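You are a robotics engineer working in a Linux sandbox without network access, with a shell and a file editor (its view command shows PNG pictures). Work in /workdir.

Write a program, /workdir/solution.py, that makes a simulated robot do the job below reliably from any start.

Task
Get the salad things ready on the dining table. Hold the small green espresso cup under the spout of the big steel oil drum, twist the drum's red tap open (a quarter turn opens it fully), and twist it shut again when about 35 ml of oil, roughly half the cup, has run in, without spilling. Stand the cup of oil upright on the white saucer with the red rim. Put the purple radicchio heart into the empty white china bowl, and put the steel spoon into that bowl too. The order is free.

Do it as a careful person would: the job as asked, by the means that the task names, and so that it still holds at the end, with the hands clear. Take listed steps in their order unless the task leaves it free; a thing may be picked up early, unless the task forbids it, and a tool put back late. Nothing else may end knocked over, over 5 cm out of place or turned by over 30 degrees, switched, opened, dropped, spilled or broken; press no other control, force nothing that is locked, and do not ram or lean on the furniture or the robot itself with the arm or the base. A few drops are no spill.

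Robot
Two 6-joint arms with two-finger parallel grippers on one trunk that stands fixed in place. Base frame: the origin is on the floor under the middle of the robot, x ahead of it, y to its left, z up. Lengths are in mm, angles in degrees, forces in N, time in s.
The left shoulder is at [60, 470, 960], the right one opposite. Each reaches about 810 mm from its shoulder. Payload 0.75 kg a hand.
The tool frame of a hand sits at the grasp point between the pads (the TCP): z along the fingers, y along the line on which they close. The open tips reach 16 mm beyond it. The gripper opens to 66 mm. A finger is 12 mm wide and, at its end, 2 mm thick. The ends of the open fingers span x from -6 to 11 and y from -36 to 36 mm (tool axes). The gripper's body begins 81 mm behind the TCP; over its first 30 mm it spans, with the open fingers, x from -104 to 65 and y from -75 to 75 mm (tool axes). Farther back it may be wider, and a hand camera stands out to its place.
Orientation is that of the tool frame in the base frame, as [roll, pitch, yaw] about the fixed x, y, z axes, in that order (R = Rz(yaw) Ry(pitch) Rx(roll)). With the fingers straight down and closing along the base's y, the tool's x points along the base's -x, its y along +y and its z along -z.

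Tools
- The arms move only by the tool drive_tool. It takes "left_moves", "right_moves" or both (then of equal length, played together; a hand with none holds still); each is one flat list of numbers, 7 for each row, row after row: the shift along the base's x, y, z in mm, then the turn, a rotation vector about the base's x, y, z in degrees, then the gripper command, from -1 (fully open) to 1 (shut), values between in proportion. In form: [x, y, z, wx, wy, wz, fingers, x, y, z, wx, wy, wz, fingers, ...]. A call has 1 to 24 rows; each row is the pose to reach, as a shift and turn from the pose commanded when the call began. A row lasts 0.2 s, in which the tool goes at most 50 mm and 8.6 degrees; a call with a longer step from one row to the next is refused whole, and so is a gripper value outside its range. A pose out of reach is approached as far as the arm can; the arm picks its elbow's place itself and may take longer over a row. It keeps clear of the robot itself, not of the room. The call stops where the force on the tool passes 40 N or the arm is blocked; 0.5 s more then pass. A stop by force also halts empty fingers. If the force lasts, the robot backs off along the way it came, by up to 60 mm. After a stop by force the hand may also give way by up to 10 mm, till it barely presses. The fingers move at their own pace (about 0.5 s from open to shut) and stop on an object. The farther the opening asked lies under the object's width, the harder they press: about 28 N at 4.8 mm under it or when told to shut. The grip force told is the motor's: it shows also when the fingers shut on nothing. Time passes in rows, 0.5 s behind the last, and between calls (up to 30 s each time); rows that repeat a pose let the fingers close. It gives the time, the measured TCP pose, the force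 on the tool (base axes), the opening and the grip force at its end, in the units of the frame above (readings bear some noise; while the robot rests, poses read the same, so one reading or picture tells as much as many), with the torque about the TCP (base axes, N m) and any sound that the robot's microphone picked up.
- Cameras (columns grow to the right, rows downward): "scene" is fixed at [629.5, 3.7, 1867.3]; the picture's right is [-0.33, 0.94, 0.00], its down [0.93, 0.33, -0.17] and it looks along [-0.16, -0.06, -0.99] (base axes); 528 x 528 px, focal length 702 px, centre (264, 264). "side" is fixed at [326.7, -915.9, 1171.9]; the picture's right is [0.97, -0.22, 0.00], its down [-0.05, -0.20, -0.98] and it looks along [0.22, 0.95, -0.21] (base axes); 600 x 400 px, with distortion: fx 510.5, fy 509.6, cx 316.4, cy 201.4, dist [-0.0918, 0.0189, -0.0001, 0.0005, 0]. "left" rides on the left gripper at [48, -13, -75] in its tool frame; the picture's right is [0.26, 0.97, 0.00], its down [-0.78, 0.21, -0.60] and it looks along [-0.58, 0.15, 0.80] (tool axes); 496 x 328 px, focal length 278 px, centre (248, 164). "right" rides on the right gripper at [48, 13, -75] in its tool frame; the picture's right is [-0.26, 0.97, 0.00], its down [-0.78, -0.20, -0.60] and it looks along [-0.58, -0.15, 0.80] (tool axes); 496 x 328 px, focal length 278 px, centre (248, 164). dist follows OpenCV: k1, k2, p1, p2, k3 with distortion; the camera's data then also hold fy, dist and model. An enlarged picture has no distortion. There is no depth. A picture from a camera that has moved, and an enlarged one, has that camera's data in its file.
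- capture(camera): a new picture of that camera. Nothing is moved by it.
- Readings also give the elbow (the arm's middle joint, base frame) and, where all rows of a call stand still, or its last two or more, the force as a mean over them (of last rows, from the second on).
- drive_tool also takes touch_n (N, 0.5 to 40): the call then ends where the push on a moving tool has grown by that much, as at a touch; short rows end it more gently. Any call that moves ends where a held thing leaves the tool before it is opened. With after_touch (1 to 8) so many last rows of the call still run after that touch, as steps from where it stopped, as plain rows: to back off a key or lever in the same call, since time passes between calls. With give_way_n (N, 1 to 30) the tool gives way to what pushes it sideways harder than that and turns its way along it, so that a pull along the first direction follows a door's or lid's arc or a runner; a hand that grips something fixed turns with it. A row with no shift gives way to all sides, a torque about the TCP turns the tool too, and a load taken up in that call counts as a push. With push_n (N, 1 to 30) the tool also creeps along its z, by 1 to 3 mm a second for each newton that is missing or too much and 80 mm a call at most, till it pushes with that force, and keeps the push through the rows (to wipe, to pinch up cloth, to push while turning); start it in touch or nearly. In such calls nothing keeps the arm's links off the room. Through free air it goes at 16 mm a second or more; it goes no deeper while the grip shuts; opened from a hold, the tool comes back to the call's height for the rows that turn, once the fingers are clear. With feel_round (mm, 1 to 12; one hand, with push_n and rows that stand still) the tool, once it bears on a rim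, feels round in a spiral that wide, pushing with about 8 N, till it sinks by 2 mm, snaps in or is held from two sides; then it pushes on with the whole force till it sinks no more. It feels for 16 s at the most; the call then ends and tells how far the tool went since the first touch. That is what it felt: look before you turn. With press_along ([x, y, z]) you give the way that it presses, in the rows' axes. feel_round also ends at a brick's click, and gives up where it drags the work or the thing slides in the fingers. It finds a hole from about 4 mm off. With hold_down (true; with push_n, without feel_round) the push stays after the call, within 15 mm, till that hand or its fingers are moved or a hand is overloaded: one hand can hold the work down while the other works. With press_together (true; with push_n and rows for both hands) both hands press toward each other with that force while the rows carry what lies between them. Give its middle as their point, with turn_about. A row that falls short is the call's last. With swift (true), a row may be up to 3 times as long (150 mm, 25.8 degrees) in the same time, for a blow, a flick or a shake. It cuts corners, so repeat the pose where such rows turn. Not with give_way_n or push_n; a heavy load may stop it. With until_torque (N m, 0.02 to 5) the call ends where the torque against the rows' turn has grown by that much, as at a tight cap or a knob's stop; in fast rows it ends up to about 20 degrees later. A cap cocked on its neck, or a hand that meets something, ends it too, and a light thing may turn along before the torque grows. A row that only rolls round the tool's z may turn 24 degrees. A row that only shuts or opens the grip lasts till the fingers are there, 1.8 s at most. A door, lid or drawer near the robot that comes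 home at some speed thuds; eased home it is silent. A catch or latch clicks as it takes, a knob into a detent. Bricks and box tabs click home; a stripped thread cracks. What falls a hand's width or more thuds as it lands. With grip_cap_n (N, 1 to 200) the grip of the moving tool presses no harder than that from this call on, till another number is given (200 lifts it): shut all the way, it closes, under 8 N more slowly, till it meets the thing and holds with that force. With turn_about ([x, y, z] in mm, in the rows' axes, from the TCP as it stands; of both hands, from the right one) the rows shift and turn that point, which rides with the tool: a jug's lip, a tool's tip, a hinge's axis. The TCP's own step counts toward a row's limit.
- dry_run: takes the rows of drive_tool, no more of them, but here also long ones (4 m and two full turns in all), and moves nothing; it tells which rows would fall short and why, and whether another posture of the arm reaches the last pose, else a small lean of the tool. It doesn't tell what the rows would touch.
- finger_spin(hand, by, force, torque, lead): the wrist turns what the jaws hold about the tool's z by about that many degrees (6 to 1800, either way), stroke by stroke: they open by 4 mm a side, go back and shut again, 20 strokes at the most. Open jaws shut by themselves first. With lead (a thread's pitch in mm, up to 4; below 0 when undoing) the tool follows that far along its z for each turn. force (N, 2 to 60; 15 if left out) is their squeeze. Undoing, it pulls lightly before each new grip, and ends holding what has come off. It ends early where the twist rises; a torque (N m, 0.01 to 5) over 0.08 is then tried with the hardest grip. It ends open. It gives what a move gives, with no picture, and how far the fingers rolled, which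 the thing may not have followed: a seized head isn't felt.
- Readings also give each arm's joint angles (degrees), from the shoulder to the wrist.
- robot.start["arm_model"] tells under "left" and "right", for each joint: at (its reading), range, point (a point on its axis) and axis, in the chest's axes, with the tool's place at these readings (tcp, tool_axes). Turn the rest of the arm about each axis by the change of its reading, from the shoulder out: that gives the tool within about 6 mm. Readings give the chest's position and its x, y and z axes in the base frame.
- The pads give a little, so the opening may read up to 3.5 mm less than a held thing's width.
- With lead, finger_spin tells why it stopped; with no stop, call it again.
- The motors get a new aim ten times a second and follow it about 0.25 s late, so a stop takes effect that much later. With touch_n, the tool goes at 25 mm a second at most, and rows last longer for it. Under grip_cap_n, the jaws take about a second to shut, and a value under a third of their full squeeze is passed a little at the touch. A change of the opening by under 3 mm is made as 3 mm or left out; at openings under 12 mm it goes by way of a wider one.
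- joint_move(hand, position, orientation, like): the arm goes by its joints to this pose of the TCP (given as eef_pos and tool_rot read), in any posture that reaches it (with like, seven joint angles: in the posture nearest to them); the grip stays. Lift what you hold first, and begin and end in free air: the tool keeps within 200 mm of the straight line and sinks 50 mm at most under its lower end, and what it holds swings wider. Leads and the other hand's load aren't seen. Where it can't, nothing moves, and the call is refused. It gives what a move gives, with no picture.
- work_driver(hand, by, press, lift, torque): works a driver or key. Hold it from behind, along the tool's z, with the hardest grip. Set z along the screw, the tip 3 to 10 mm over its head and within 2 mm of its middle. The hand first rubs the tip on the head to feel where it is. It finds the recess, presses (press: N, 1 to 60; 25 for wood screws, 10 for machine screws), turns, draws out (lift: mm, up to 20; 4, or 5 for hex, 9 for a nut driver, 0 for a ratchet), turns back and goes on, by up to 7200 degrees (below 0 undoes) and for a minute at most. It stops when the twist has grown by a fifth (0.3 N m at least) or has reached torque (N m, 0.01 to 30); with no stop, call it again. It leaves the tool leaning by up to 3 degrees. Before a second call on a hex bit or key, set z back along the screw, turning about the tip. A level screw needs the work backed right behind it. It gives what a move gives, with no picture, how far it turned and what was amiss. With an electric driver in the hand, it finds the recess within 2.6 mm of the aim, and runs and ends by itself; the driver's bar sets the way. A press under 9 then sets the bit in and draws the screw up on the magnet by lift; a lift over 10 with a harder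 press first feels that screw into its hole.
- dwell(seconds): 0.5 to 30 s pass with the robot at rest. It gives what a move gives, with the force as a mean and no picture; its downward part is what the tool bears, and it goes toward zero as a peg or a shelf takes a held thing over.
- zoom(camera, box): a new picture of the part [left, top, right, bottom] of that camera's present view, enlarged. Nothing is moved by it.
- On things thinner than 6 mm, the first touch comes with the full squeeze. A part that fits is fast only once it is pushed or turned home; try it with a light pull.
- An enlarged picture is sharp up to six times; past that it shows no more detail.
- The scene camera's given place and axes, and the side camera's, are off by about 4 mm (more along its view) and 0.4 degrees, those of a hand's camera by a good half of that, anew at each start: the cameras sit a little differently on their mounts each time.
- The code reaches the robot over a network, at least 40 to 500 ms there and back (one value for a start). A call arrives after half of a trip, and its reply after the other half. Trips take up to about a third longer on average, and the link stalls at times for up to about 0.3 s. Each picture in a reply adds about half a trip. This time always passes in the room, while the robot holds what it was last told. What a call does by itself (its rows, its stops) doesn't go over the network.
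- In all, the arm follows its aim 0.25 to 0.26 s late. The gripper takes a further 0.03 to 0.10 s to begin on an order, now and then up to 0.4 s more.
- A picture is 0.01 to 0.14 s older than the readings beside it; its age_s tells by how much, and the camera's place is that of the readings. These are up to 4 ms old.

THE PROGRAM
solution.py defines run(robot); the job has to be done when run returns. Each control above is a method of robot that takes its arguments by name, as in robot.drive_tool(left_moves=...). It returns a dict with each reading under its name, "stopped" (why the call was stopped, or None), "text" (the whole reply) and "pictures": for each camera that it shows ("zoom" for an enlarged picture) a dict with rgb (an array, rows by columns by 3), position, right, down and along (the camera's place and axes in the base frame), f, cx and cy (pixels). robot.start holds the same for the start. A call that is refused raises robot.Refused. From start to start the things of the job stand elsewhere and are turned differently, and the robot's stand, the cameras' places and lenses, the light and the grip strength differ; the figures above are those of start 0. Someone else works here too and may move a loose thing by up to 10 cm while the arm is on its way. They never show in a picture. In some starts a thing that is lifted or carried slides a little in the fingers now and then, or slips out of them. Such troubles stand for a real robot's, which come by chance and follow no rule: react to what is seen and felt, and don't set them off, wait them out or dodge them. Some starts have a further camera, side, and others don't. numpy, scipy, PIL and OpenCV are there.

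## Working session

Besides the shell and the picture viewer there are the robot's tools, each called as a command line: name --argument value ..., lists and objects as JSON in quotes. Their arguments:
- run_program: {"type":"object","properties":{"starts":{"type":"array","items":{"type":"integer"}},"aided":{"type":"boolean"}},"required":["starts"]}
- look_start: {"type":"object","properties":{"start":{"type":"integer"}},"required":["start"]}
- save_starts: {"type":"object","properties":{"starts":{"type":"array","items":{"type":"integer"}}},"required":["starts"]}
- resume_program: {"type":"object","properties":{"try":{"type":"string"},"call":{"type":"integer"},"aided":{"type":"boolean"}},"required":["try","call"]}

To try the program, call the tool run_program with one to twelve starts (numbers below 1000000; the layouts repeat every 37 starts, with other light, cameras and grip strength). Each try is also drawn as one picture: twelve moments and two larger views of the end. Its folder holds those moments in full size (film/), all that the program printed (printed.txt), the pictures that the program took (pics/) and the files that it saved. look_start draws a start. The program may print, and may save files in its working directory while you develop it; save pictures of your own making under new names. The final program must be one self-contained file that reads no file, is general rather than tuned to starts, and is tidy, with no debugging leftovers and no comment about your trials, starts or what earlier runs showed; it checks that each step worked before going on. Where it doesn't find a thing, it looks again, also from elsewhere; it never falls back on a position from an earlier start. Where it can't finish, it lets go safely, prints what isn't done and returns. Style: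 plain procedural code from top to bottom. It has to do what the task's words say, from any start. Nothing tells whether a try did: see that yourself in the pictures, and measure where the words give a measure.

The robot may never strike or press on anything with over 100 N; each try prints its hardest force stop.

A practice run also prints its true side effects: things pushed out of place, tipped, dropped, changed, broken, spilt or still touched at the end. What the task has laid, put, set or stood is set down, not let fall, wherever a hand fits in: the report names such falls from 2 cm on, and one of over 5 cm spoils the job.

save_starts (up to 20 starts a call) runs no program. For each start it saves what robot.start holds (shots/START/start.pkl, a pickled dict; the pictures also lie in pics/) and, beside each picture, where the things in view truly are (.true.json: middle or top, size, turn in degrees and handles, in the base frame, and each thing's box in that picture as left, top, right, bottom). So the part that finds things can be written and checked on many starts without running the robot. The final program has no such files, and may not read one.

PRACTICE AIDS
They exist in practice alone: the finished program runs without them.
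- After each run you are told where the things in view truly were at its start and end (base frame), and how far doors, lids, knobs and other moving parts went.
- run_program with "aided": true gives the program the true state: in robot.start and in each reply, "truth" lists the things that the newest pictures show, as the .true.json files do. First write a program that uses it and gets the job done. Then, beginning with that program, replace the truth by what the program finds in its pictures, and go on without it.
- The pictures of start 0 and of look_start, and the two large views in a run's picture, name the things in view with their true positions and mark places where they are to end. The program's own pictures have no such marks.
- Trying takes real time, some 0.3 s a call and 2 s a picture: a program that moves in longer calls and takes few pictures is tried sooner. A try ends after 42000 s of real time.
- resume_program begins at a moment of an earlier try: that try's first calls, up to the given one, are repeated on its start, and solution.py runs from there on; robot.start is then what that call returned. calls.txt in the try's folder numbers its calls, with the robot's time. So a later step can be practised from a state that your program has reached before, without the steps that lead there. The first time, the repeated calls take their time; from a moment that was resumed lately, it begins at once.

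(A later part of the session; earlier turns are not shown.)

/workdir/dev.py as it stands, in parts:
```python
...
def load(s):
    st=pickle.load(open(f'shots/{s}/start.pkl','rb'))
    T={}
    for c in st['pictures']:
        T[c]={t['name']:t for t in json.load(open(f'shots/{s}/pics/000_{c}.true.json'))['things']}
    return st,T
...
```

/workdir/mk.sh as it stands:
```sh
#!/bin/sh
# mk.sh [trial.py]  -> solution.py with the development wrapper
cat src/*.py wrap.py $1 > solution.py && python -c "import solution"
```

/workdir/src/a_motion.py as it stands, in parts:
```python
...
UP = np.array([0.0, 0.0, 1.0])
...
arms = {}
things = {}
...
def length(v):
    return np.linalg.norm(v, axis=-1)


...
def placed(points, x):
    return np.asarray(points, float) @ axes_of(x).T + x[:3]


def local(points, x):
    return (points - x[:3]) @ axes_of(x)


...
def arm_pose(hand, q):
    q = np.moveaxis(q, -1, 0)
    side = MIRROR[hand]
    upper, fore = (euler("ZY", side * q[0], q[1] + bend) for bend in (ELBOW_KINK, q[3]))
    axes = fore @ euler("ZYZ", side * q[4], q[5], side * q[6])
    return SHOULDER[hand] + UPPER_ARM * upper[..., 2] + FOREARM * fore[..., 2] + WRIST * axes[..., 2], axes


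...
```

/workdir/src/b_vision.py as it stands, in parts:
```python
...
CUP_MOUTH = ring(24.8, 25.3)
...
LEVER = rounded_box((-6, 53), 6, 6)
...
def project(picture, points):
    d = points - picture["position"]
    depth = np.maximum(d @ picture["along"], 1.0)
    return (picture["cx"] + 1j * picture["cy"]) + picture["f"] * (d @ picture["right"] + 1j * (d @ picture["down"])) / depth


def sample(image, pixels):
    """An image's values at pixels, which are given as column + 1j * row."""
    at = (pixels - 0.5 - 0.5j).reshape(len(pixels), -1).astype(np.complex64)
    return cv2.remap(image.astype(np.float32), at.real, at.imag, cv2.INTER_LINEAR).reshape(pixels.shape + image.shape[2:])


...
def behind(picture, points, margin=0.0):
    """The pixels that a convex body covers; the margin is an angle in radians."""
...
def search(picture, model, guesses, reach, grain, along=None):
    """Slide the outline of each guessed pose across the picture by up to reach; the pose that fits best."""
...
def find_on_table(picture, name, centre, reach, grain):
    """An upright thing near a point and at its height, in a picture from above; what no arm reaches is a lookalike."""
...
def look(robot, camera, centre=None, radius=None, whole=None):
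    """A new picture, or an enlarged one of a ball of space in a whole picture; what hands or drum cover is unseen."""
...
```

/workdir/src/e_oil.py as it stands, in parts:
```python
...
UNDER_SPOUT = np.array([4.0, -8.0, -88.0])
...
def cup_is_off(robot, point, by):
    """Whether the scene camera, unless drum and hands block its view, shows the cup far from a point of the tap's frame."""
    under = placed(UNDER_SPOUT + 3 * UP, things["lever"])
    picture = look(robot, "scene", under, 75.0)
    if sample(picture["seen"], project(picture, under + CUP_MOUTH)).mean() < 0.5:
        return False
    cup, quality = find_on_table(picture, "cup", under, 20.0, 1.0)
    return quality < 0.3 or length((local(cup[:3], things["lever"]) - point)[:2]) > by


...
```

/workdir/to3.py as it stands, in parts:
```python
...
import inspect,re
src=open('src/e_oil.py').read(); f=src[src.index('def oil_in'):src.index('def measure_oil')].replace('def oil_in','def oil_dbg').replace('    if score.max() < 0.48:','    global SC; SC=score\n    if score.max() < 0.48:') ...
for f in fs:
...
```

View /workdir/runs/049_start124/film.png

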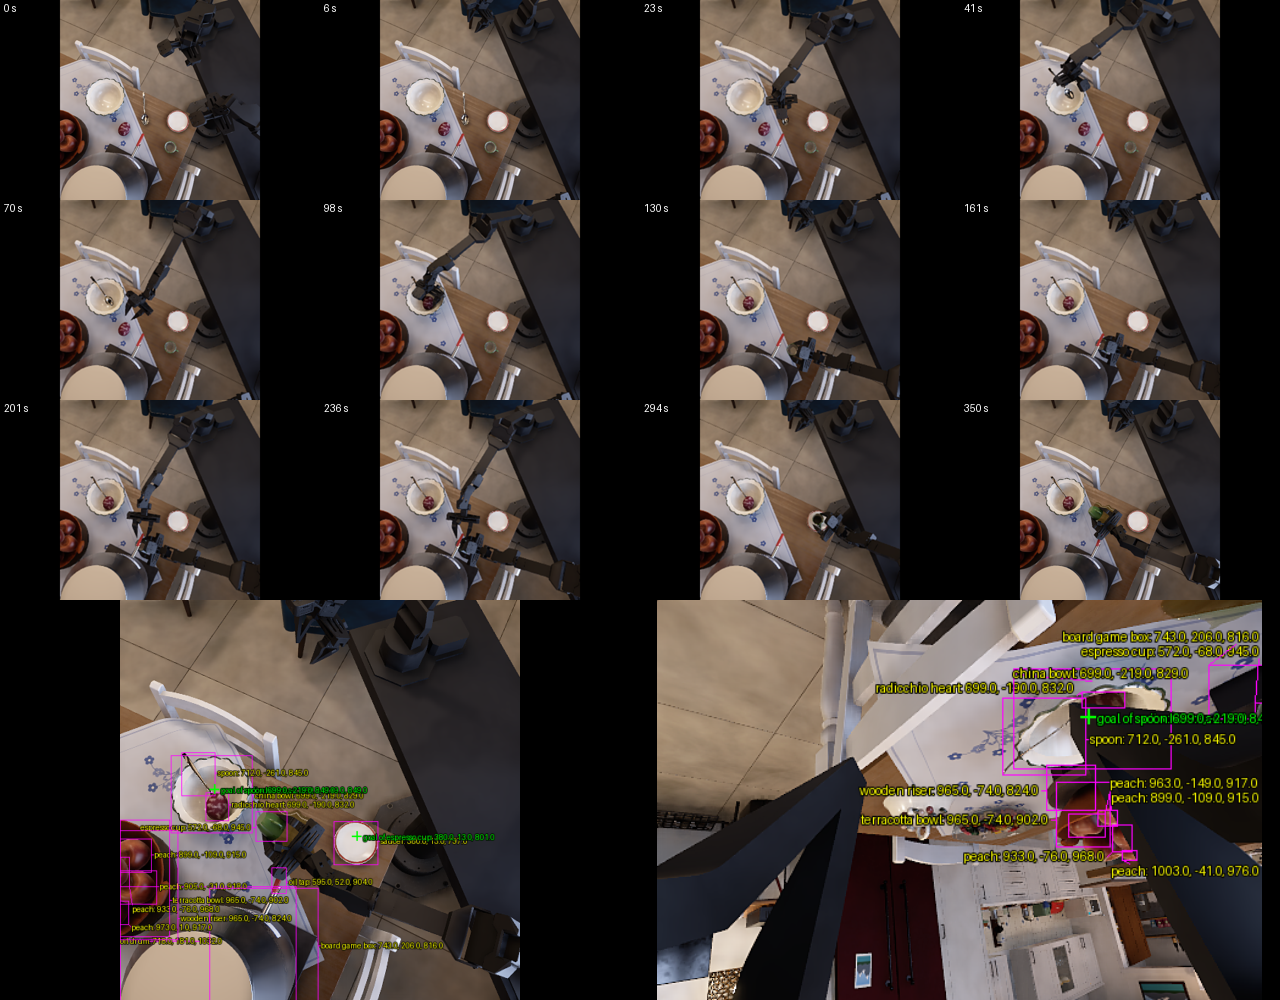

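```bash
cd /workdir; awk -F'[][ ]' '$2>=80 && $2<=140' runs/049_start95/log.txt | grep -v "^\[[0-9]* [0-9]*s\] touch" | cut -c1-215; grep -h "cup is off" runs/04[4-9]*/log.txt | awk '{print $6}' | sort | uniq -c; grep -c "cup is off True" runs/04[2-9]*/log.txt | grep -v ":0"
```

```text
[80 122s] grip cup True 53.3 bias [-23.9 -21.4  14.2]
[81 124s]   l 8 at [436.2  85.3 873.9] [-14.  27.   4.] err [ 0.1  0.2 -0.4] rot 0.4 gap 54.4 q [ 59.  30. 109.  75. -41. -49.] F [  6. -12. -11.] sag [1.3 0.4] 
[82 129s]   l 21 at [535.4  84.2 869.4] [-39.  27.   4.] err [-1.2  0.8 -4.8] rot 0.5 gap 54.4 q [ 39.  35. 100.   0. -17.  -4.] F [-14.   9.   5.] sag [1.4 0.5] 
[83 131s]   l 7 at [535.4  84.5 860.1] [-39.  27.   4.] err [ 0.   0.3 -1.3] rot 0.2 gap 54.4 q [ 39.  36. 100.  -1. -18.  -3.] F [-6.  2.  5.] sag [1.4 0.5] 
[84 132s]   l 5 at [535.6  84.4 855.3] [-39.  27.   4.] err [ 0.2  0.2 -0.1] rot 0.2 gap 54.4 q [ 39.  37.  99.  -1. -19.  -3.] F [-9.  9.  6.] sag [1.4 0.5] 
[85 134s]   l 5 at [535.7  84.1 849.6] [-39.  27.   4.] err [ 0.3 -0.1  0.2] rot 0.3 gap 54.4 q [ 39.  38.  99.  -1. -20.  -3.] F [-3.  4.  6.] sag [1.4 0.5] 
[86 136s]   l 6 at [536.5  83.6 845.9] [-39.  27.   4.] err [ 1.1 -0.6  2.5] rot 0.3 gap 54.4 q [ 39.  38.  99.  -1. -20.  -3.] F [-11.   8.   7.] sag [1.4 0.5] 
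[87 138s]   l 7 at [537.3  82.7 845.7] [-39.  26.   4.] err [ 1.9 -1.5  8.3] rot 1.1 gap 54.2 q [ 39.  39.  99.  -1. -22.  -4.] F [ 1. -0.  8.] sag [1.4 0.5] 
[88 139s]   l 2 at [537.3  82.6 845.7] [-39.  26.   4.] err [ 0.1  0.  -0. ] rot 0.1 gap 54.2 q [ 39.  39.  99.  -1. -22.  -4.] F [ 1. -1.  5.] sag [1.4 0.5] 
[90 140s] top cup [576.  103.9 816.    1.5] q0.89 true [565.1 111.3 817.  -69.    1. ] err [10.9 -7.3 -1. ]
[91 143s] grip cup True 53.8 bias [-37.8 -22.3  14.6]
[92 144s]   l 4 at [536.3  82.6 852.4] [-39.  27.   4.] err [-0.2 -0.2 -2.2] rot 0.5 gap 53.8 q [ 39.  38.  99.  -1. -20.  -3.] F [  8.  -6. -12.] sag [1.6 0.4] 
[93 147s]   l 11 at [545.   18.3 851.1] [-43.  27.   4.] err [-0.1  1.6 -1.5] rot 0.3 gap 53.8 q [ 43.  45.  85.   0. -13.  -5.] F [-14.  14.   4.] sag [1.6 0.6] 
[94 149s]   l 7 at [545.1  17.6 844.4] [-43.  27.   5.] err [ 0.1 -0.7  1.3] rot 0.2 gap 53.8 q [ 43.  46.  85.   1. -13.  -5.] F [-13.  11.   5.] sag [1.6 0.6] 
[95 151s]   l 6 at [546.1  16.7 844.2] [-43.  26.   5.] err [ 1.1 -1.6  7.1] rot 0.8 gap 53.8 q [ 43.  46.  85.  -0. -14.  -4.] F [-1. -0.  8.] sag [1.6 0.6] 
[96 152s]   l 2 at [546.6  16.9 844.5] [-43.  26.   5.] err [0.9 0.  0.4] rot 0.3 gap 53.8 q [ 43.  46.  85.  -1. -15.  -4.] F [ 3. -4.  3.] sag [1.6 0.6] 
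[97 153s]   l 4 at [544.9  17.3 846.3] [-43.  27.   5.] err [-0.1 -1.  -1.7] rot 0.2 gap 53.8 q [ 43.  45.  85.   0. -13.  -5.] F [ 14. -14. -10.] sag [1.6 0.6] 
[98 154s]   l 2 at [544.5  16.9 846.5] [-43.  27.   4.] err [-1.   0.6 -1.3] rot 0.2 gap 53.8 q [ 43.  45.  85.  -0. -13.  -4.] F [-3.  2. -7.] sag [1.6 0.7] 
[99 155s]   l 2 at [545.5  15.7 849.2] [-43.  26.   4.] err [ 0.4 -0.1  0.6] rot 0.1 gap 53.8 q [ 43.  45.  84.  -0. -13.  -4.] F [-3.  4. -8.] sag [1.6 0.6] 
[100 158s]   swivel l [ 1.4  5.  10.4 16.7 23.3 29.6 35.  38.6 40.  40. ] -> 39.5 at [571.8  45.  850.4] gap 53.8 dq [-3.4, -0.1, 0.0, 0.1, -0.1, -0.2, -0.2] F [-1.  2. -2.] tap -0.0 [608.0, 71.0, 902.0]
[101 158s] top cup [611.4  62.5 819.   -4. ] q0.30 true [599.4  72.4 823.  -71.    0. ] err [12.  -9.9 -4. ]
[101 158s] cup is off True [  5.1  -7.1 -81. ]
[102 161s]   swivel l [ -1.4  -5.  -10.4 -16.7 -23.3 -29.6 -35.  -38.6 -40.  -40. ] -> -38.1 at [547.   15.9 850.8] gap 53.8 dq [3.3, 0.1, 0.0, -0.2, -0.1, 0.0, 0.3] F [ 5. -2. -4.] tap -0.0 [608.0, 71.0, 902.0]
[103 163s]   l 8 at [547.2  15.8 877.5] [-43.  26.   5.] err [ 0.2 -0.1 -3.3] rot 0.2 gap 53.8 q [ 43.  42.  84.  -2. -10.  -3.] F [  7.  -6. -10.] sag [1.8 0.6] 
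[104 166s]   l 11 at [524.   81.6 878.4] [-40.  26.   4.] err [ 1.3 -0.9  3.8] rot 0.3 gap 53.8 q [ 40.  33. 102.   0. -19.  -4.] F [ 15. -12.  -9.] sag [1.6 0.5] 
[105 168s]   l 7 at [523.8  81.1 871. ] [-40.  26.   4.] err [-0.2 -0.5  0.6] rot 0.2 gap 53.8 q [ 40.  34. 102.   0. -20.  -4.] F [-5.  4.  4.] sag [1.6 0.5] 
[106 169s]   l 6 at [523.9  80.6 866.7] [-40.  26.   4.] err [-0.1 -1.   2.3] rot 0.3 gap 53.8 q [ 40.  35. 102.   0. -21.  -4.] F [-8.  5.  5.] sag [1.6 0.5] 
[107 171s]   l 7 at [524.1  80.6 860.4] [-40.  26.   4.] err [ 0.1 -1.   2. ] rot 0.4 gap 53.8 q [ 40.  36. 102.   0. -22.  -4.] F [-6.  3.  6.] sag [1.6 0.5] 
[108 173s]   l 7 at [524.5  81.2 855.1] [-40.  26.   5.] err [ 0.5 -0.4  2.7] rot 0.5 gap 53.8 q [ 40.  36. 102.   0. -23.  -5.] F [-6.  4.  4.] sag [1.6 0.5] 
[109 175s]   l 7 at [523.8  81.2 848.1] [-40.  26.   4.] err [-0.2 -0.4  1.7] rot 0.3 gap 53.8 q [ 40.  37. 102.  -0. -23.  -4.] F [-7.  6.  5.] sag [1.6 0.5] 
[110 177s]   l 6 at [524.5  80.9 844.3] [-40.  26.   4.] err [ 0.5 -0.7  3.9] rot 0.6 gap 53.8 q [ 40.  38. 102.   0. -24.  -4.] F [-12.   9.   5.] sag [1.6 0.5] 
[111 179s]   l 7 at [525.8  80.2 844.2] [-40.  25.   4.] err [ 1.8 -1.4  9.8] rot 1.3 gap 53.8 q [ 40.  38. 102.   0. -25.  -5.] F [-13.  11.   8.] sag [1.6 0.5] 
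[112 180s]   l 2 at [525.8  79.8 844.3] [-40.  25.   4.] err [ 0.3 -0.5  0.5] rot 0.1 gap 53.8 q [ 40.  38. 102.   0. -25.  -4.] F [-6.  5.  4.] sag [1.6 0.5] 
[114 182s] top cup [567.8 101.2 816.    0.8] q0.97 true [557.4 108.4 816.  -71.    1. ] err [10.3 -7.2  0. ]
[115 184s] grip cup True 54.0 bias [-39.8 -23.3  15.7]
[116 186s]   l 4 at [526.7  78.8 857.4] [-40.  24.   4.] err [ 0.4 -0.3  1.7] rot 0.3 gap 54.0 q [ 40.  37. 102.   0. -24.  -4.] F [ 12. -10. -12.] sag [1.5 0.5] 
[117 189s]   l 11 at [541.5  15.9 852.1] [-43.  25.   4.] err [-1.6  0.2 -1.6] rot 0.4 gap 53.3 q [ 43.  45.  86.   1. -16.  -5.] F [-12.  14.   4.] sag [1.5 0.6] 
[118 190s]   l 7 at [541.2  16.2 843.7] [-43.  25.   4.] err [-0.3  0.3 -0.4] rot 0.1 gap 53.3 q [ 43.  46.  86.   0. -16.  -4.] F [-13.  11.   7.] sag [1.5 0.6] 
[119 192s]   l 5 at [542.9  15.1 842.6] [-43.  24.   4.] err [ 1.4 -0.8  4.5] rot 0.5 gap 53.3 q [ 43.  46.  86.   1. -17.  -5.] F [-12.  13.   8.] sag [1.5 0.6] 
[120 194s]   l 8 at [543.5  14.5 842.3] [-43.  24.   5.] err [ 2.  -1.4 10.2] rot 1.3 gap 53.3 q [ 43.  46.  86.   0. -18.  -5.] F [-8.  6. 10.] sag [1.5 0.6] 
[121 195s]   l 2 at [543.3  14.1 842.4] [-43.  24.   4.] err [-0.6 -0.5 -0.2] rot 0.2 gap 53.3 q [ 43.  46.  86.  -0. -18.  -4.] F [-9.  7.  6.] sag [1.5 0.6] 
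[122 197s]   l 4 at [542.7  15.8 843.4] [-43.  25.   4.] err [ 1.2 -0.1 -2.5] rot 0.4 gap 53.3 q [ 43.  46.  86.   1. -17.  -5.] F [ 14. -12. -12.] sag [1.5 0.6] 
[123 198s]   l 2 at [543.9  15.  845.2] [-43.  25.   4.] err [-0.1  0.8 -1.2] rot 0.3 gap 53.3 q [ 43.  46.  85.   2. -17.  -6.] F [-2.  3. -6.] sag [1.5 0.7] 
[124 200s]   swivel l [ 1.4  5.  10.4 16.7 23.3 29.6 35.  38.6 40.  40. ] -> 38.8 at [569.6  43.7 846.2] gap 53.3 dq [-3.3, -0.1, 0.0, 0.1, 0.8, 0.0, -0.8] F [-4.  3. -1.] tap -0.0 [609.0, 71.0, 902.0]
[125 200s] top cup [610.1  67.  819.    1.6] q0.19 true [599.2  71.3 821.  -70.    2. ] err [10.8 -4.3 -2. ]
[125 200s] cup is off True [  6.7  -7.1 -83. ]
[126 203s]   swivel l [ -1.4  -5.  -10.4 -16.7 -23.3 -29.6 -35.  -38.6 -40.  -40. ] -> -38.0 at [545.1  14.9 846.9] gap 53.3 dq [3.4, 0.1, 0.0, -0.2, 1.2, 0.0, -1.1] F [ 3. -2. -1.] tap -0.0 [609.0, 71.0, 902.0]
[127 205s]   l 8 at [546.3  15.3 874. ] [-42.  24.   5.] err [ 1.2  0.4 -2.9] rot 0.3 gap 53.3 q [ 43.  43.  85.   4. -13.  -8.] F [  9. -11. -10.] sag [1.7 0.5] 
[128 208s]   l 11 at [521.8  80.5 879.6] [-40.  24.   4.] err [ 1.1 -0.9  3.9] rot 0.3 gap 53.3 q [ 40.  33. 103.  -1. -22.  -4.] F [ 12. -13.  -9.] sag [1.5 0.4] 
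[129 210s]   l 7 at [521.2  80.6 871.1] [-40.  24.   4.] err [-0.6  0.1 -0.5] rot 0.2 gap 53.3 q [ 40.  34. 103.  -1. -23.  -3.] F [-11.   8.   5.] sag [1.5 0.4] 
[130 211s]   l 5 at [521.3  79.8 867. ] [-41.  24.   4.] err [-0.5 -0.7  1.4] rot 0.3 gap 53.3 q [ 40.  35. 103.  -1. -24.  -4.] F [-6.  5.  6.] sag [1.5 0.4] 
[131 213s]   l 6 at [521.5  80.3 860.6] [-41.  24.   4.] err [-0.3 -0.2  1. ] rot 0.2 gap 53.3 q [ 40.  36. 103.  -1. -24.  -3.] F [-8.  4.  5.] sag [1.5 0.4] 
[132 215s]   l 6 at [521.1  80.1 854.3] [-40.  24.   4.] err [-0.7 -0.4  0.7] rot 0.2 gap 53.3 q [ 40.  37. 103.  -1. -25.  -4.] F [-8.  8.  6.] sag [1.5 0.4] 
[133 217s]   l 6 at [521.   80.3 847.6] [-40.  24.   4.] err [-0.8 -0.2  0. ] rot 0.2 gap 53.3 q [ 40.  38. 103.  -0. -26.  -4.] F [-8.  8.  6.] sag [1.5 0.4] 
[134 218s]   l 6 at [521.1  80.1 842.4] [-40.  24.   5.] err [-0.7 -0.4  0.8] rot 0.3 gap 53.3 q [ 40.  38. 103.  -0. -26.  -4.] F [-12.   9.   7.] sag [1.5 0.4] 
[135 220s]   l 6 at [522.2  79.2 842.2] [-40.  24.   5.] err [ 0.4 -1.3  6.6] rot 0.7 gap 53.3 q [ 40.  39. 102.  -0. -28.  -4.] F [-11.   8.   8.] sag [1.5 0.4] 
[136 221s]   l 2 at [522.4  79.  842.4] [-40.  24.   5.] err [0.7 0.  1.1] rot 0.2 gap 53.3 q [ 40.  39. 102.  -0. -28.  -4.] F [-8.  7.  4.] sag [1.5 0.4] 
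[138 222s] top cup [564.3 103.1 816.    0.7] q0.98 true [553.7 110.1 816.  -67.    1. ] err [10.6 -7.  -0. ]
[139 225s] grip cup True 53.8 bias [-40.  -25.5  12.5]
[140 227s]   l 4 at [522.6  78.7 852.7] [-40.  24.   4.] err [-0.1 -0.1  0.2] rot 0.2 gap 53.8 q [ 40.  37. 102.  -0. -26.  -4.] F [ 12. -11. -12.] sag [1.5 0.4] 
    243 False
      3 True
runs/049_start95/log.txt:3
```

```bash
cd /workdir; d=runs/049_start95; grep -B1 "cup is off" $d/log.txt | grep -E "top cup|off" | cut -c1-150; ls $d/pics | sed -n 1,200p | grep -E "^(10[01]|12[45]|21[0-9])" ; python - <<'EOF'
from PIL import Image
import glob
fs=sorted(glob.glob('/workdir/runs/049_start95/o*_topcup.png')); print(fs)
im=Image.new('RGB',(260*min(len(fs),6),260*((len(fs)+5)//6)))
for i,f in enumerate(fs): im.paste(Image.open(f),(260*(i%6),260*(i//6)))
im.save('/tmp/top95.png')
EOF
grep -h -B1 "cup is off" runs/04[2-9]*/log.txt | grep -o "q[01]\.[0-9]*" | sort | awk '{a[NR]=$1} END{print NR,a[1],a[3],a[5],a[8],a[12],a[int(NR*.25)],a[int(NR*.5)]}'
```

```text
[101 158s] top cup [611.4  62.5 819.   -4. ] q0.30 true [599.4  72.4 823.  -71.    0. ] err [12.  -9.9 -4. ]
[101 158s] cup is off True [  5.1  -7.1 -81. ]
[125 200s] top cup [610.1  67.  819.    1.6] q0.19 true [599.2  71.3 821.  -70.    2. ] err [10.8 -4.3 -2. ]
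[125 200s] cup is off True [  6.7  -7.1 -83. ]
[185 306s] top cup [605.9  48.7 819.    7.8] q0.14 true [597.9  72.8 819.  -79.    0. ] err [  8.  -24.1  -0. ]
[185 306s] cup is off True [  6.6  -9.1 -85. ]
[210 350s] cup is off False [  7.   -7.7 -83. ]
[215 365s] cup is off False [  6.3  -7.  -82. ]
[228 384s] cup is off False [  5.6  -7.7 -81. ]
[241 400s] cup is off False [  4.9  -7.  -81. ]
[253 419s] cup is off False [  5.6  -7.7 -82. ]
217_zoom.json
217_zoom.png
['/workdir/runs/049_start95/o101_06_topcup.png', '/workdir/runs/049_start95/o125_07_topcup.png', '/workdir/runs/049_start95/o185_10_topcup.png']
161 q0.14 q0.30 q0.56 q0.63 q0.73 q0.82 q0.89
```

View /tmp/top95.png

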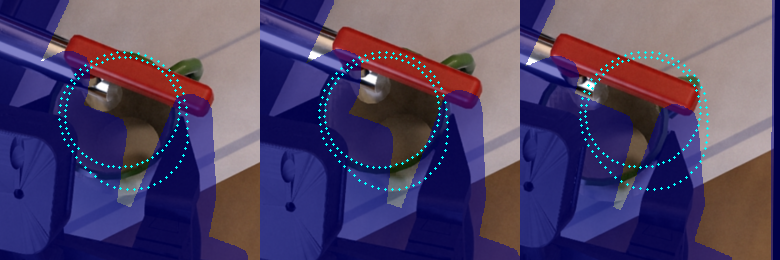

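```bash
cd /workdir; cat runs/049_start95/pics/217_zoom.json | head -c 700; echo; ls runs/049_start95/pics | tr '\n' ' ' | head -c 900; echo; grep -n "^10[01]\b\|^ *10[01] " runs/049_start95/calls.txt | cut -c1-200; ls runs/049_start95 | grep hold_under
```

```text
{"position": [260.7, 50.0, 1812.7], "right": [-0.3829, -0.9238, 0.0], "down": [-0.9012, 0.3735, -0.22], "along": [0.2032, -0.0842, -0.9755], "f": 3629.3, "cx": 795.3, "cy": 578.1, "age_s": 0.032}
000_left.json 000_left.png 000_right.json 000_right.png 000_scene.json 000_scene.png 000_side.json 000_side.png 003_scene.json 003_scene.png 004_zoom.json 004_zoom.png 005_scene.json 005_scene.png 006_zoom.json 006_zoom.png 007_scene.json 007_scene.png 008_zoom.json 008_zoom.png 009_scene.json 009_scene.png 010_zoom.json 010_zoom.png 011_scene.json 011_scene.png 012_zoom.json 012_zoom.png 013_scene.json 013_scene.png 014_zoom.json 014_zoom.png 015_zoom.json 015_zoom.png 019_right.json 019_right.png 020_zoom.json 020_zoom.png 036_zoom.json 036_zoom.png 049_zoom.json 049_zoom.png 050_zoom.json 050_zoom.png 051_zoom.json 051_zoom.png 052_zoom.json 052_zoom.png 053_zoom.json 053_zoom.png 058_right.json 058_right.png 059_zoom.json 059_zoom.png 061_right.json 061_right.png 069_zoom.json 069_zoom.png 081_zoom.json 081_zoom.png 082_zoom.json 082_zoom.png 083_zoom.json 083_zoom.png 084_zoom.json 
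100:100 157.9 s drive_tool
101:101 157.9 s zoom
state_102_hold_under_spout.pkl
state_126_hold_under_spout.pkl
state_146_hold_under_spout.pkl
state_186_hold_under_spout.pkl
state_210_hold_under_spout.pkl
```

```bash
cd /workdir; cat > to8.py <<'EOF'
import glob,pickle,re,sys,warnings,os,json; warnings.simplefilter('ignore')
exec(''.join(open(f).read() for f in sorted(glob.glob('src/*.py'))))
from PIL import Image
np.set_printoptions(precision=1,suppress=True,linewidth=200)
class R:
    def __init__(s,f,start): s.f=f; s.start=start
    def zoom(s,**k):
        p={k:np.array(v) for k,v in json.load(open(s.f[:-3]+'json')).items()}; p['rgb']=np.array(Image.open(s.f).convert('RGB')); return dict(pictures=dict(zoom=p))
def one(f):
    d=f.rsplit('/',1)[0]; n=int(f.split('state_')[1][:3]); a,t,s,o=pickle.load(open(f,'rb')); arms.update(a); things.clear(); things.update(t)
    log=open(d+'/log.txt').read(); m=re.search(r'\[(%d|%d) \d+s\] cup is off (\w+) \[([^\]]*)\]'%(n,n-1),log)
    if not m: return None
    true=np.array(m.group(3).split(),float)
    if m.group(2)=='True':
        q=arms['left']['joints']-[3.3,0,0,0,0,0,0]; arms['left']['tcp']=arms['left']['tcp']+arm_pose('left',q)[0]-arm_pose('left',arms['left']['joints'])[0]
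    under=placed(UNDER_SPOUT+3*UP,things['lever'])
    # the picture of this check: the scene zoom that is centred on the place under the spout
    for g in sorted(glob.glob(d+'/pics/*_zoom.png')):
        j=json.load(open(g[:-3]+'json')); p={k:np.array(v) for k,v in j.items()}
        if p['position'][2]>1500 and int(os.path.basename(g)[:3])>=int(m.group(1)):
            w,h=Image.open(g).size
            if abs(project(p,under)-(w/2+0.5j*h))<12: break
    else: return None
    p=look(R(g,s),'scene',under,75.0); out=[]
    for k in range(2):
        if k: p['seen']&=~behind(p,placed(LEVER,things['lever']),0.001)
        share=sample(p['seen'],project(p,under+CUP_MOUTH)).mean(); c,q=find_on_table(p,'cup',under,20.0,1.0)
        out+=[share,q,length((local(c[:3],things['lever'])-true)[:2])]
    return d[5:],n,np.array(out)
if __name__=='__main__':
    from multiprocessing import Pool
    Rs=[r for r in Pool(2).map(one,sorted(glob.glob('runs/04[2-9]*/state_*_hold_under_spout.pkl'))) if r]
    np.set_printoptions(precision=2)
    for r in sorted(Rs,key=lambda r:r[2][3]): print(*r)
EOF
python to8.py
```

```text
044_start63 148 [0.08 0.15 5.87 0.08 0.15 5.87]
044_start94 96 [0.31 0.3  1.96 0.15 0.15 2.53]
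049_start95 210 [0.45 0.09 5.39 0.17 0.09 5.39]
049_start95 102 [0.46 0.35 6.21 0.21 0.17 1.8 ]
048_start124 100 [0.32 0.61 3.41 0.22 0.59 3.35]
048_start131 98 [0.39 0.63 2.2  0.25 0.52 1.74]
049_start124 103 [0.33 0.52 1.62 0.25 0.5  1.72]
049_start95 186 [0.5  0.2  1.69 0.25 0.17 0.98]
049_start95 126 [0.51 0.17 2.4  0.26 0.17 2.43]
044_start95 97 [0.56 0.33 1.92 0.28 0.3  1.47]
047_start121 119 [0.42 0.67 1.48 0.28 0.59 1.07]
047_start121 197 [0.42 0.74 1.94 0.28 0.7  2.09]
045_start115 147 [0.39 0.72 1.06 0.33 0.7  1.07]
046_start115 133 [0.41 0.7  0.8  0.35 0.72 0.85]
045_start113 130 [0.53 0.91 0.95 0.36 0.83 0.86]
049_start135 99 [0.53 0.56 6.53 0.36 0.39 1.93]
046_start113 144 [0.53 0.85 1.59 0.38 0.8  1.55]
048_start129 100 [0.47 0.81 3.75 0.39 0.46 2.42]
048_start133 106 [0.5  0.72 2.59 0.4  0.65 2.59]
044_start96 95 [0.54 0.81 3.83 0.42 0.8  3.85]
049_start136 106 [0.45 0.81 1.9  0.42 0.81 1.9 ]
044_start93 97 [0.59 0.75 1.03 0.47 0.81 1.04]
049_start137 104 [0.49 0.78 3.87 0.49 0.78 3.87]
045_start112 134 [0.57 0.9  2.61 0.5  0.97 2.65]
046_start117 140 [0.5  0.85 0.31 0.5  0.85 0.31]
047_start122 95 [0.61 0.79 2.59 0.5  0.87 2.67]
048_start123 108 [0.5  0.91 0.19 0.5  0.91 0.19]
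048_start126 122 [0.5  0.84 2.63 0.5  0.84 2.63]
047_start122 170 [0.64 0.76 5.94 0.53 0.85 5.81]
044_start100 100 [0.56 0.93 1.51 0.53 0.95 1.48]
045_start117 120 [0.53 0.85 2.25 0.53 0.85 2.25]
048_start127 103 [0.64 0.85 2.83 0.53 0.98 2.89]
048_start130 104 [0.53 1.   1.54 0.53 1.   1.54]
047_start120 105 [0.53 0.98 0.97 0.53 0.98 0.97]
044_start98 98 [0.54 1.   3.69 0.54 1.04 4.87]
048_start128 99 [0.68 0.74 3.45 0.54 0.91 3.5 ]
047_start119 175 [0.57 0.87 2.28 0.55 0.87 2.28]
047_start120 183 [0.55 0.95 0.38 0.55 0.95 0.38]
044_start99 97 [0.58 0.95 0.87 0.56 0.95 0.87]
046_start118 132 [0.61 0.98 2.17 0.56 0.98 2.16]
044_start51 97 [0.63 1.04 2.07 0.58 1.02 2.07]
046_start111 140 [0.58 0.89 1.18 0.58 0.89 1.18]
044_start47 96 [0.59 0.84 0.03 0.59 0.84 0.16]
045_start111 118 [0.61 0.89 1.49 0.61 0.87 1.5 ]
048_start125 99 [0.66 0.92 2.21 0.61 0.97 2.28]
049_start93 103 [0.75 0.7  0.94 0.61 0.83 1.36]
044_start97 98 [0.67 0.96 2.83 0.64 0.96 2.83]
045_start116 139 [0.64 0.97 1.4  0.64 0.97 1.4 ]
046_start116 152 [0.64 0.98 0.77 0.64 0.98 0.77]
047_start119 100 [0.64 1.02 1.77 0.64 1.02 1.77]
048_start134 113 [0.73 0.85 2.54 0.64 0.85 2.54]
044_start58 106 [0.78 0.86 1.8  0.67 0.94 1.82]
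048_start132 104 [0.72 0.93 0.64 0.72 0.92 0.62]
```

```bash
cd /workdir; python - <<'EOF'
s=open('src/e_oil.py').read()
old='''    """Whether the scene camera, unless drum and hands block its view, shows the cup far from a point of the tap's frame."""
    under = placed(UNDER_SPOUT + 3 * UP, things["lever"])
    picture = look(robot, "scene", under, 75.0)
    if sample(picture["seen"], project(picture, under + CUP_MOUTH)).mean() < 0.5:
'''
new='''    """Whether the scene camera, unless its view is blocked, shows the cup far from a point of the tap's frame."""
    under = placed(UNDER_SPOUT + 3 * UP, things["lever"])
    picture = look(robot, "scene", under, 75.0)
    picture["seen"] &= ~behind(picture, placed(LEVER, things["lever"]), 0.001)
    if sample(picture["seen"], project(picture, under + CUP_MOUTH)).mean() < 0.35:
'''
assert old in s
open('src/e_oil.py','w').write(s.replace(old,new))
EOF
./mk.sh; python -c "print([s%37 for s in (95,148,149,150,151,152,153,154,155,156,157,158)])"
```

```text
[21, 0, 1, 2, 3, 4, 5, 6, 7, 8, 9, 10]
```

run_program --starts '[95,148,149,150,151,152,153,154,155,156,157,158]' --aided true

```text
start 95: the program ran to its end; ended at 312 s after 197 calls; force stops 2, the hardest at 40 N; side effects: none; picture: runs/050_start95/film.png
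truly, at the start (base frame, mm): espresso cup middle [458.0, 103.0, 816.0], turned -48.0 degrees; saucer middle [382.0, 28.0, 797.0], turned 135.0 degrees; radicchio heart middle [658.0, -35.0, 816.0], turned 135.0 degrees; china bowl middle [700.0, -219.0, 829.0], turned 135.0 degrees; spoon middle [491.0, -75.0, 799.0], turned -138.0 degrees; oil tap middle [592.0, 54.0, 904.0], turned to 0.0 degrees (shut 0.0, open 90.0)
truly, at the end (base frame, mm): espresso cup middle [385.0, 23.0, 824.0], turned -89.0 degrees; saucer middle [382.0, 28.0, 797.0], turned 135.0 degrees; radicchio heart middle [701.0, -199.0, 821.0], turned 169.0 degrees; china bowl middle [685.0, -216.0, 829.0], turned 136.0 degrees; spoon middle [690.0, -269.0, 846.0], turned 127.0 degrees; oil drum middle [718.0, 182.0, 1032.0], turned -44.0 degrees
truly, parts that move: oil tap turns from 0 (shut) to 90 (open) degrees: 0 at the start, 0 to 1.3 on the way, -0 at the end

start 148: the program ran to its end; ended at 315 s after 192 calls; force stops 0; side effects: none; picture: runs/050_start148/film.png
truly, at the start (base frame, mm): espresso cup middle [405.0, 144.0, 816.0], turned -47.0 degrees; saucer middle [497.0, 15.0, 797.0], turned -154.0 degrees; radicchio heart middle [658.0, -35.0, 816.0], turned 135.0 degrees; china bowl middle [700.0, -219.0, 829.0], turned 135.0 degrees; spoon middle [546.0, -146.0, 799.0], turned -149.0 degrees; oil tap middle [592.0, 55.0, 904.0], turned to 0.0 degrees (shut 0.0, open 90.0)
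truly, at the end (base frame, mm): espresso cup middle [504.0, 1.0, 824.0], turned -82.0 degrees; saucer middle [497.0, 15.0, 797.0], turned -154.0 degrees; radicchio heart middle [711.0, -243.0, 823.0], turned 124.0 degrees; china bowl middle [700.0, -219.0, 829.0], turned 136.0 degrees; spoon middle [708.0, -176.0, 845.0], turned -125.0 degrees; oil drum middle [717.0, 182.0, 1032.0], turned -45.0 degrees
truly, parts that move: oil tap turns from 0 (shut) to 90 (open) degrees: 0 at the start, 0 to 0 on the way, 0 at the end

start 149: the program ran to its end; ended at 332 s after 186 calls; force stops 0; side effects: none; picture: runs/050_start149/film.png
truly, at the start (base frame, mm): espresso cup middle [460.0, 134.0, 816.0], turned 135.0 degrees; saucer middle [354.0, 48.0, 797.0], turned 89.0 degrees; radicchio heart middle [658.0, -35.0, 816.0], turned 135.0 degrees; china bowl middle [700.0, -219.0, 829.0], turned 135.0 degrees; spoon middle [515.0, -81.0, 799.0], turned -72.0 degrees; oil tap middle [592.0, 54.0, 904.0], turned to 0.0 degrees (shut 0.0, open 90.0); oil drum middle [718.0, 181.0, 1032.0], turned -45.0 degrees
truly, at the end (base frame, mm): espresso cup middle [356.0, 53.0, 824.0], turned 92.0 degrees; saucer middle [354.0, 48.0, 797.0], turned 89.0 degrees; radicchio heart middle [722.0, -218.0, 822.0], turned 155.0 degrees; china bowl middle [696.0, -219.0, 829.0], turned 135.0 degrees; spoon middle [711.0, -264.0, 845.0], turned 136.0 degrees; oil drum middle [718.0, 181.0, 1032.0], turned -44.0 degrees
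truly, parts that move: oil tap turns from 0 (shut) to 90 (open) degrees: 0 at the start, 0 to 0 on the way, -0 at the end

start 150: the program ran to its end; ended at 342 s after 190 calls; force stops 0; side effects: none; picture: runs/050_start150/film.png
truly, at the start (base frame, mm): espresso cup middle [467.0, 96.0, 816.0], turned 140.0 degrees; saucer middle [381.0, 4.0, 797.0], turned -69.0 degrees; radicchio heart middle [658.0, -35.0, 816.0], turned 135.0 degrees; china bowl middle [700.0, -219.0, 829.0], turned 135.0 degrees; spoon middle [505.0, -98.0, 799.0], turned -158.0 degrees; oil tap middle [592.0, 54.0, 904.0], turned to 0.0 degrees (shut 0.0, open 90.0)
truly, at the end (base frame, mm): espresso cup middle [387.0, 6.0, 824.0], turned 105.0 degrees; saucer middle [381.0, 4.0, 797.0], turned -69.0 degrees; radicchio heart middle [664.0, -225.0, 826.0], turned 113.0 degrees; china bowl middle [695.0, -219.0, 829.0], turned 136.0 degrees; spoon middle [733.0, -245.0, 847.0], turned 136.0 degrees; oil drum middle [717.0, 182.0, 1032.0], turned -44.0 degrees
truly, parts that move: oil tap turns from 0 (shut) to 90 (open) degrees: 0 at the start, 0 to 0 on the way, -0 at the end
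solution.py:1449: UserWarning: Gimbal lock detected. Setting third angle to zero since it is not possible to uniquely determine all angles.
  r=f(*a,**k); after(r,*a,**k); return r

start 151: the program ran to its end; ended at 364 s after 193 calls; force stops 0; side effects: none; picture: runs/050_start151/film.png
truly, at the start (base frame, mm): espresso cup middle [531.0, 134.0, 816.0], turned 135.0 degrees; saucer middle [432.0, 53.0, 797.0], turned -125.0 degrees; radicchio heart middle [672.0, -69.0, 816.0], turned 102.0 degrees; china bowl middle [771.0, -219.0, 829.0], turned 135.0 degrees; spoon middle [557.0, -47.0, 799.0], turned 50.0 degrees
truly, at the end (base frame, mm): espresso cup middle [435.0, 63.0, 824.0], turned 97.0 degrees; saucer middle [432.0, 53.0, 797.0], turned -125.0 degrees; radicchio heart middle [739.0, -223.0, 824.0], turned 100.0 degrees; china bowl middle [768.0, -219.0, 829.0], turned 133.0 degrees; spoon middle [803.0, -262.0, 846.0], turned 100.0 degrees
truly, parts that move: oil tap turns from 0 (shut) to 90 (open) degrees: 0 at the start, 0 to 0 on the way, 0 at the end

start 152: the program ran to its end; ended at 408 s after 234 calls; force stops 0; side effects: none; picture: runs/050_start152/film.png
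truly, at the start (base frame, mm): espresso cup middle [460.0, 134.0, 816.0], turned 135.0 degrees; saucer middle [494.0, 8.0, 797.0], turned -42.0 degrees; radicchio heart middle [658.0, -35.0, 816.0], turned 135.0 degrees; china bowl middle [700.0, -219.0, 829.0], turned 135.0 degrees; spoon middle [530.0, -136.0, 799.0], turned -151.0 degrees; oil tap middle [592.0, 54.0, 904.0], turned to 0.0 degrees (shut 0.0, open 90.0)
truly, at the end (base frame, mm): espresso cup middle [492.0, 13.0, 824.0], turned 103.0 degrees; saucer middle [494.0, 8.0, 797.0], turned -42.0 degrees; radicchio heart middle [678.0, -225.0, 832.0], turned 122.0 degrees; china bowl middle [706.0, -215.0, 829.0], turned 131.0 degrees; spoon middle [742.0, -242.0, 841.0], turned 124.0 degrees; oil drum middle [717.0, 184.0, 1032.0], turned -44.0 degrees; oil tap middle [593.0, 56.0, 904.0], turned to -0.0 degrees (shut 0.0, open 90.0)
truly, parts that move: oil tap turns from 0 (shut) to 90 (open) degrees: 0 at the start, 0 to 9.3 on the way, -0 at the end
solution.py:1449: UserWarning: Gimbal lock detected. Setting third angle to zero since it is not possible to uniquely determine all angles.
  r=f(*a,**k); after(r,*a,**k); return r
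Not done: the spoon is not in the bowl (the spoon was not found).

start 153: the program ran to its end; ended at 355 s after 186 calls; force stops 0; side effects: none; picture: runs/050_start153/film.png
truly, at the start (base frame, mm): espresso cup middle [460.0, 134.0, 816.0], turned 135.0 degrees; saucer middle [398.0, -4.0, 797.0], turned 126.0 degrees; radicchio heart middle [658.0, -35.0, 816.0], turned 135.0 degrees; china bowl middle [700.0, -219.0, 829.0], turned 135.0 degrees; spoon middle [526.0, -103.0, 799.0], turned -166.0 degrees; oil tap middle [592.0, 54.0, 904.0], turned to 0.0 degrees (shut 0.0, open 90.0)
truly, at the end (base frame, mm): espresso cup middle [405.0, 2.0, 824.0], turned 90.0 degrees; saucer middle [398.0, -4.0, 797.0], turned 126.0 degrees; radicchio heart middle [679.0, -224.0, 830.0], turned 106.0 degrees; china bowl middle [707.0, -220.0, 829.0], turned 134.0 degrees; spoon middle [751.0, -250.0, 847.0], turned 152.0 degrees; oil drum middle [718.0, 181.0, 1032.0], turned -46.0 degrees; oil tap middle [590.0, 56.0, 904.0], turned to 0.0 degrees (shut 0.0, open 90.0)
truly, parts that move: oil tap turns from 0 (shut) to 90 (open) degrees: 0 at the start, 0 to 0 on the way, 0 at the end

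start 154: the program ran to its end; ended at 345 s after 198 calls; force stops 0; side effects: none; picture: runs/050_start154/film.png
truly, at the start (base frame, mm): espresso cup middle [433.0, 118.0, 816.0], turned 137.0 degrees; saucer middle [339.0, 36.0, 797.0], turned 148.0 degrees; radicchio heart middle [614.0, -59.0, 816.0], turned -40.0 degrees; china bowl middle [700.0, -219.0, 829.0], turned 135.0 degrees; spoon middle [465.0, -72.0, 799.0], turned 30.0 degrees; oil tap middle [592.0, 54.0, 904.0], turned to 0.0 degrees (shut 0.0, open 90.0)
truly, at the end (base frame, mm): espresso cup middle [343.0, 41.0, 824.0], turned 98.0 degrees; saucer middle [339.0, 36.0, 797.0], turned 148.0 degrees; radicchio heart middle [688.0, -245.0, 830.0], turned -1.0 degrees; china bowl middle [700.0, -220.0, 829.0], turned 134.0 degrees; spoon middle [742.0, -232.0, 844.0], turned 143.0 degrees; oil drum middle [718.0, 181.0, 1032.0], turned -45.0 degrees
truly, parts that move: oil tap turns from 0 (shut) to 90 (open) degrees: 0 at the start, 0 to 0.2 on the way, 0 at the end

start 155: the program ran to its end; ended at 435 s after 215 calls; force stops 0; side effects: none; picture: runs/050_start155/film.png
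truly, at the start (base frame, mm): espresso cup middle [460.0, 134.0, 816.0], turned 135.0 degrees; saucer middle [374.0, 2.0, 797.0], turned 114.0 degrees; radicchio heart middle [658.0, -35.0, 816.0], turned 135.0 degrees; china bowl middle [700.0, -219.0, 829.0], turned 135.0 degrees; spoon middle [499.0, -81.0, 799.0], turned 23.0 degrees; oil tap middle [592.0, 54.0, 904.0], turned to 0.0 degrees (shut 0.0, open 90.0)
truly, at the end (base frame, mm): espresso cup middle [379.0, 9.0, 824.0], turned 90.0 degrees; saucer middle [374.0, 2.0, 797.0], turned 114.0 degrees; radicchio heart middle [720.0, -196.0, 833.0], turned 152.0 degrees; china bowl middle [700.0, -220.0, 829.0], turned 134.0 degrees; spoon middle [709.0, -260.0, 844.0], turned 123.0 degrees; oil drum middle [717.0, 183.0, 1032.0], turned -44.0 degrees
truly, parts that move: oil tap turns from 0 (shut) to 90 (open) degrees: 0 at the start, 0 to 0 on the way, 0 at the end

start 156: the program ran to its end; ended at 394 s after 202 calls; force stops 0; side effects: none; picture: runs/050_start156/film.png
truly, at the start (base frame, mm): espresso cup middle [446.0, 131.0, 816.0], turned 132.0 degrees; saucer middle [363.0, 17.0, 797.0], turned -13.0 degrees; radicchio heart middle [658.0, -35.0, 816.0], turned 135.0 degrees; china bowl middle [700.0, -219.0, 829.0], turned 135.0 degrees; spoon middle [494.0, -99.0, 799.0], turned -167.0 degrees; oil tap middle [592.0, 54.0, 904.0], turned to 0.0 degrees (shut 0.0, open 90.0)
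truly, at the end (base frame, mm): espresso cup middle [367.0, 25.0, 824.0], turned 87.0 degrees; saucer middle [363.0, 17.0, 797.0], turned -13.0 degrees; radicchio heart middle [729.0, -216.0, 822.0], turned 152.0 degrees; china bowl middle [702.0, -219.0, 829.0], turned 135.0 degrees; spoon middle [718.0, -264.0, 845.0], turned 136.0 degrees; oil drum middle [717.0, 182.0, 1032.0], turned -44.0 degrees
truly, parts that move: oil tap turns from 0 (shut) to 90 (open) degrees: 0 at the start, 0 to 0 on the way, -0 at the end

start 157: the program ran to its end; ended at 411 s after 231 calls; force stops 0; side effects: none; picture: runs/050_start157/film.png
truly, at the start (base frame, mm): espresso cup middle [410.0, 139.0, 816.0], turned -52.0 degrees; saucer middle [443.0, -16.0, 797.0], turned 17.0 degrees; radicchio heart middle [658.0, -35.0, 816.0], turned 135.0 degrees; china bowl middle [700.0, -219.0, 829.0], turned 135.0 degrees; spoon middle [548.0, -139.0, 799.0], turned -119.0 degrees; oil tap middle [592.0, 54.0, 904.0], turned to 0.0 degrees (shut 0.0, open 90.0)
truly, at the end (base frame, mm): espresso cup middle [442.0, -24.0, 824.0], turned -87.0 degrees; saucer middle [443.0, -16.0, 797.0], turned 17.0 degrees; radicchio heart middle [702.0, -250.0, 829.0], turned 144.0 degrees; china bowl middle [700.0, -220.0, 829.0], turned 135.0 degrees; spoon middle [714.0, -180.0, 846.0], turned -118.0 degrees; oil drum middle [719.0, 181.0, 1032.0], turned -44.0 degrees
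truly, parts that move: oil tap turns from 0 (shut) to 90 (open) degrees: 0 at the start, 0 to 0 on the way, -0 at the end

start 158: the program ran to its end; ended at 323 s after 190 calls; force stops 0; side effects: none; picture: runs/050_start158/film.png
truly, at the start (base frame, mm): espresso cup middle [460.0, 205.0, 816.0], turned 135.0 degrees; saucer middle [379.0, 65.0, 797.0], turned -64.0 degrees; radicchio heart middle [658.0, 35.0, 816.0], turned 135.0 degrees; china bowl middle [700.0, -148.0, 829.0], turned 135.0 degrees; spoon middle [487.0, 2.0, 799.0], turned 53.0 degrees; oil tap middle [592.0, 125.0, 904.0], turned to 0.0 degrees (shut 0.0, open 90.0)
truly, at the end (base frame, mm): espresso cup middle [375.0, 71.0, 824.0], turned 91.0 degrees; saucer middle [379.0, 65.0, 797.0], turned -64.0 degrees; radicchio heart middle [680.0, -120.0, 833.0], turned 81.0 degrees; china bowl middle [699.0, -151.0, 829.0], turned 134.0 degrees; spoon middle [708.0, -192.0, 844.0], turned 104.0 degrees; oil tap middle [592.0, 125.0, 904.0], turned to 0.0 degrees (shut 0.0, open 90.0); oil drum middle [718.0, 252.0, 1032.0], turned -45.0 degrees; oil drum lid middle [742.0, 277.0, 1214.0], turned -45.0 degrees
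truly, parts that move: oil tap turns from 0 (shut) to 90 (open) degrees: 0 at the start, 0 to 0 on the way, 0 at the end
```

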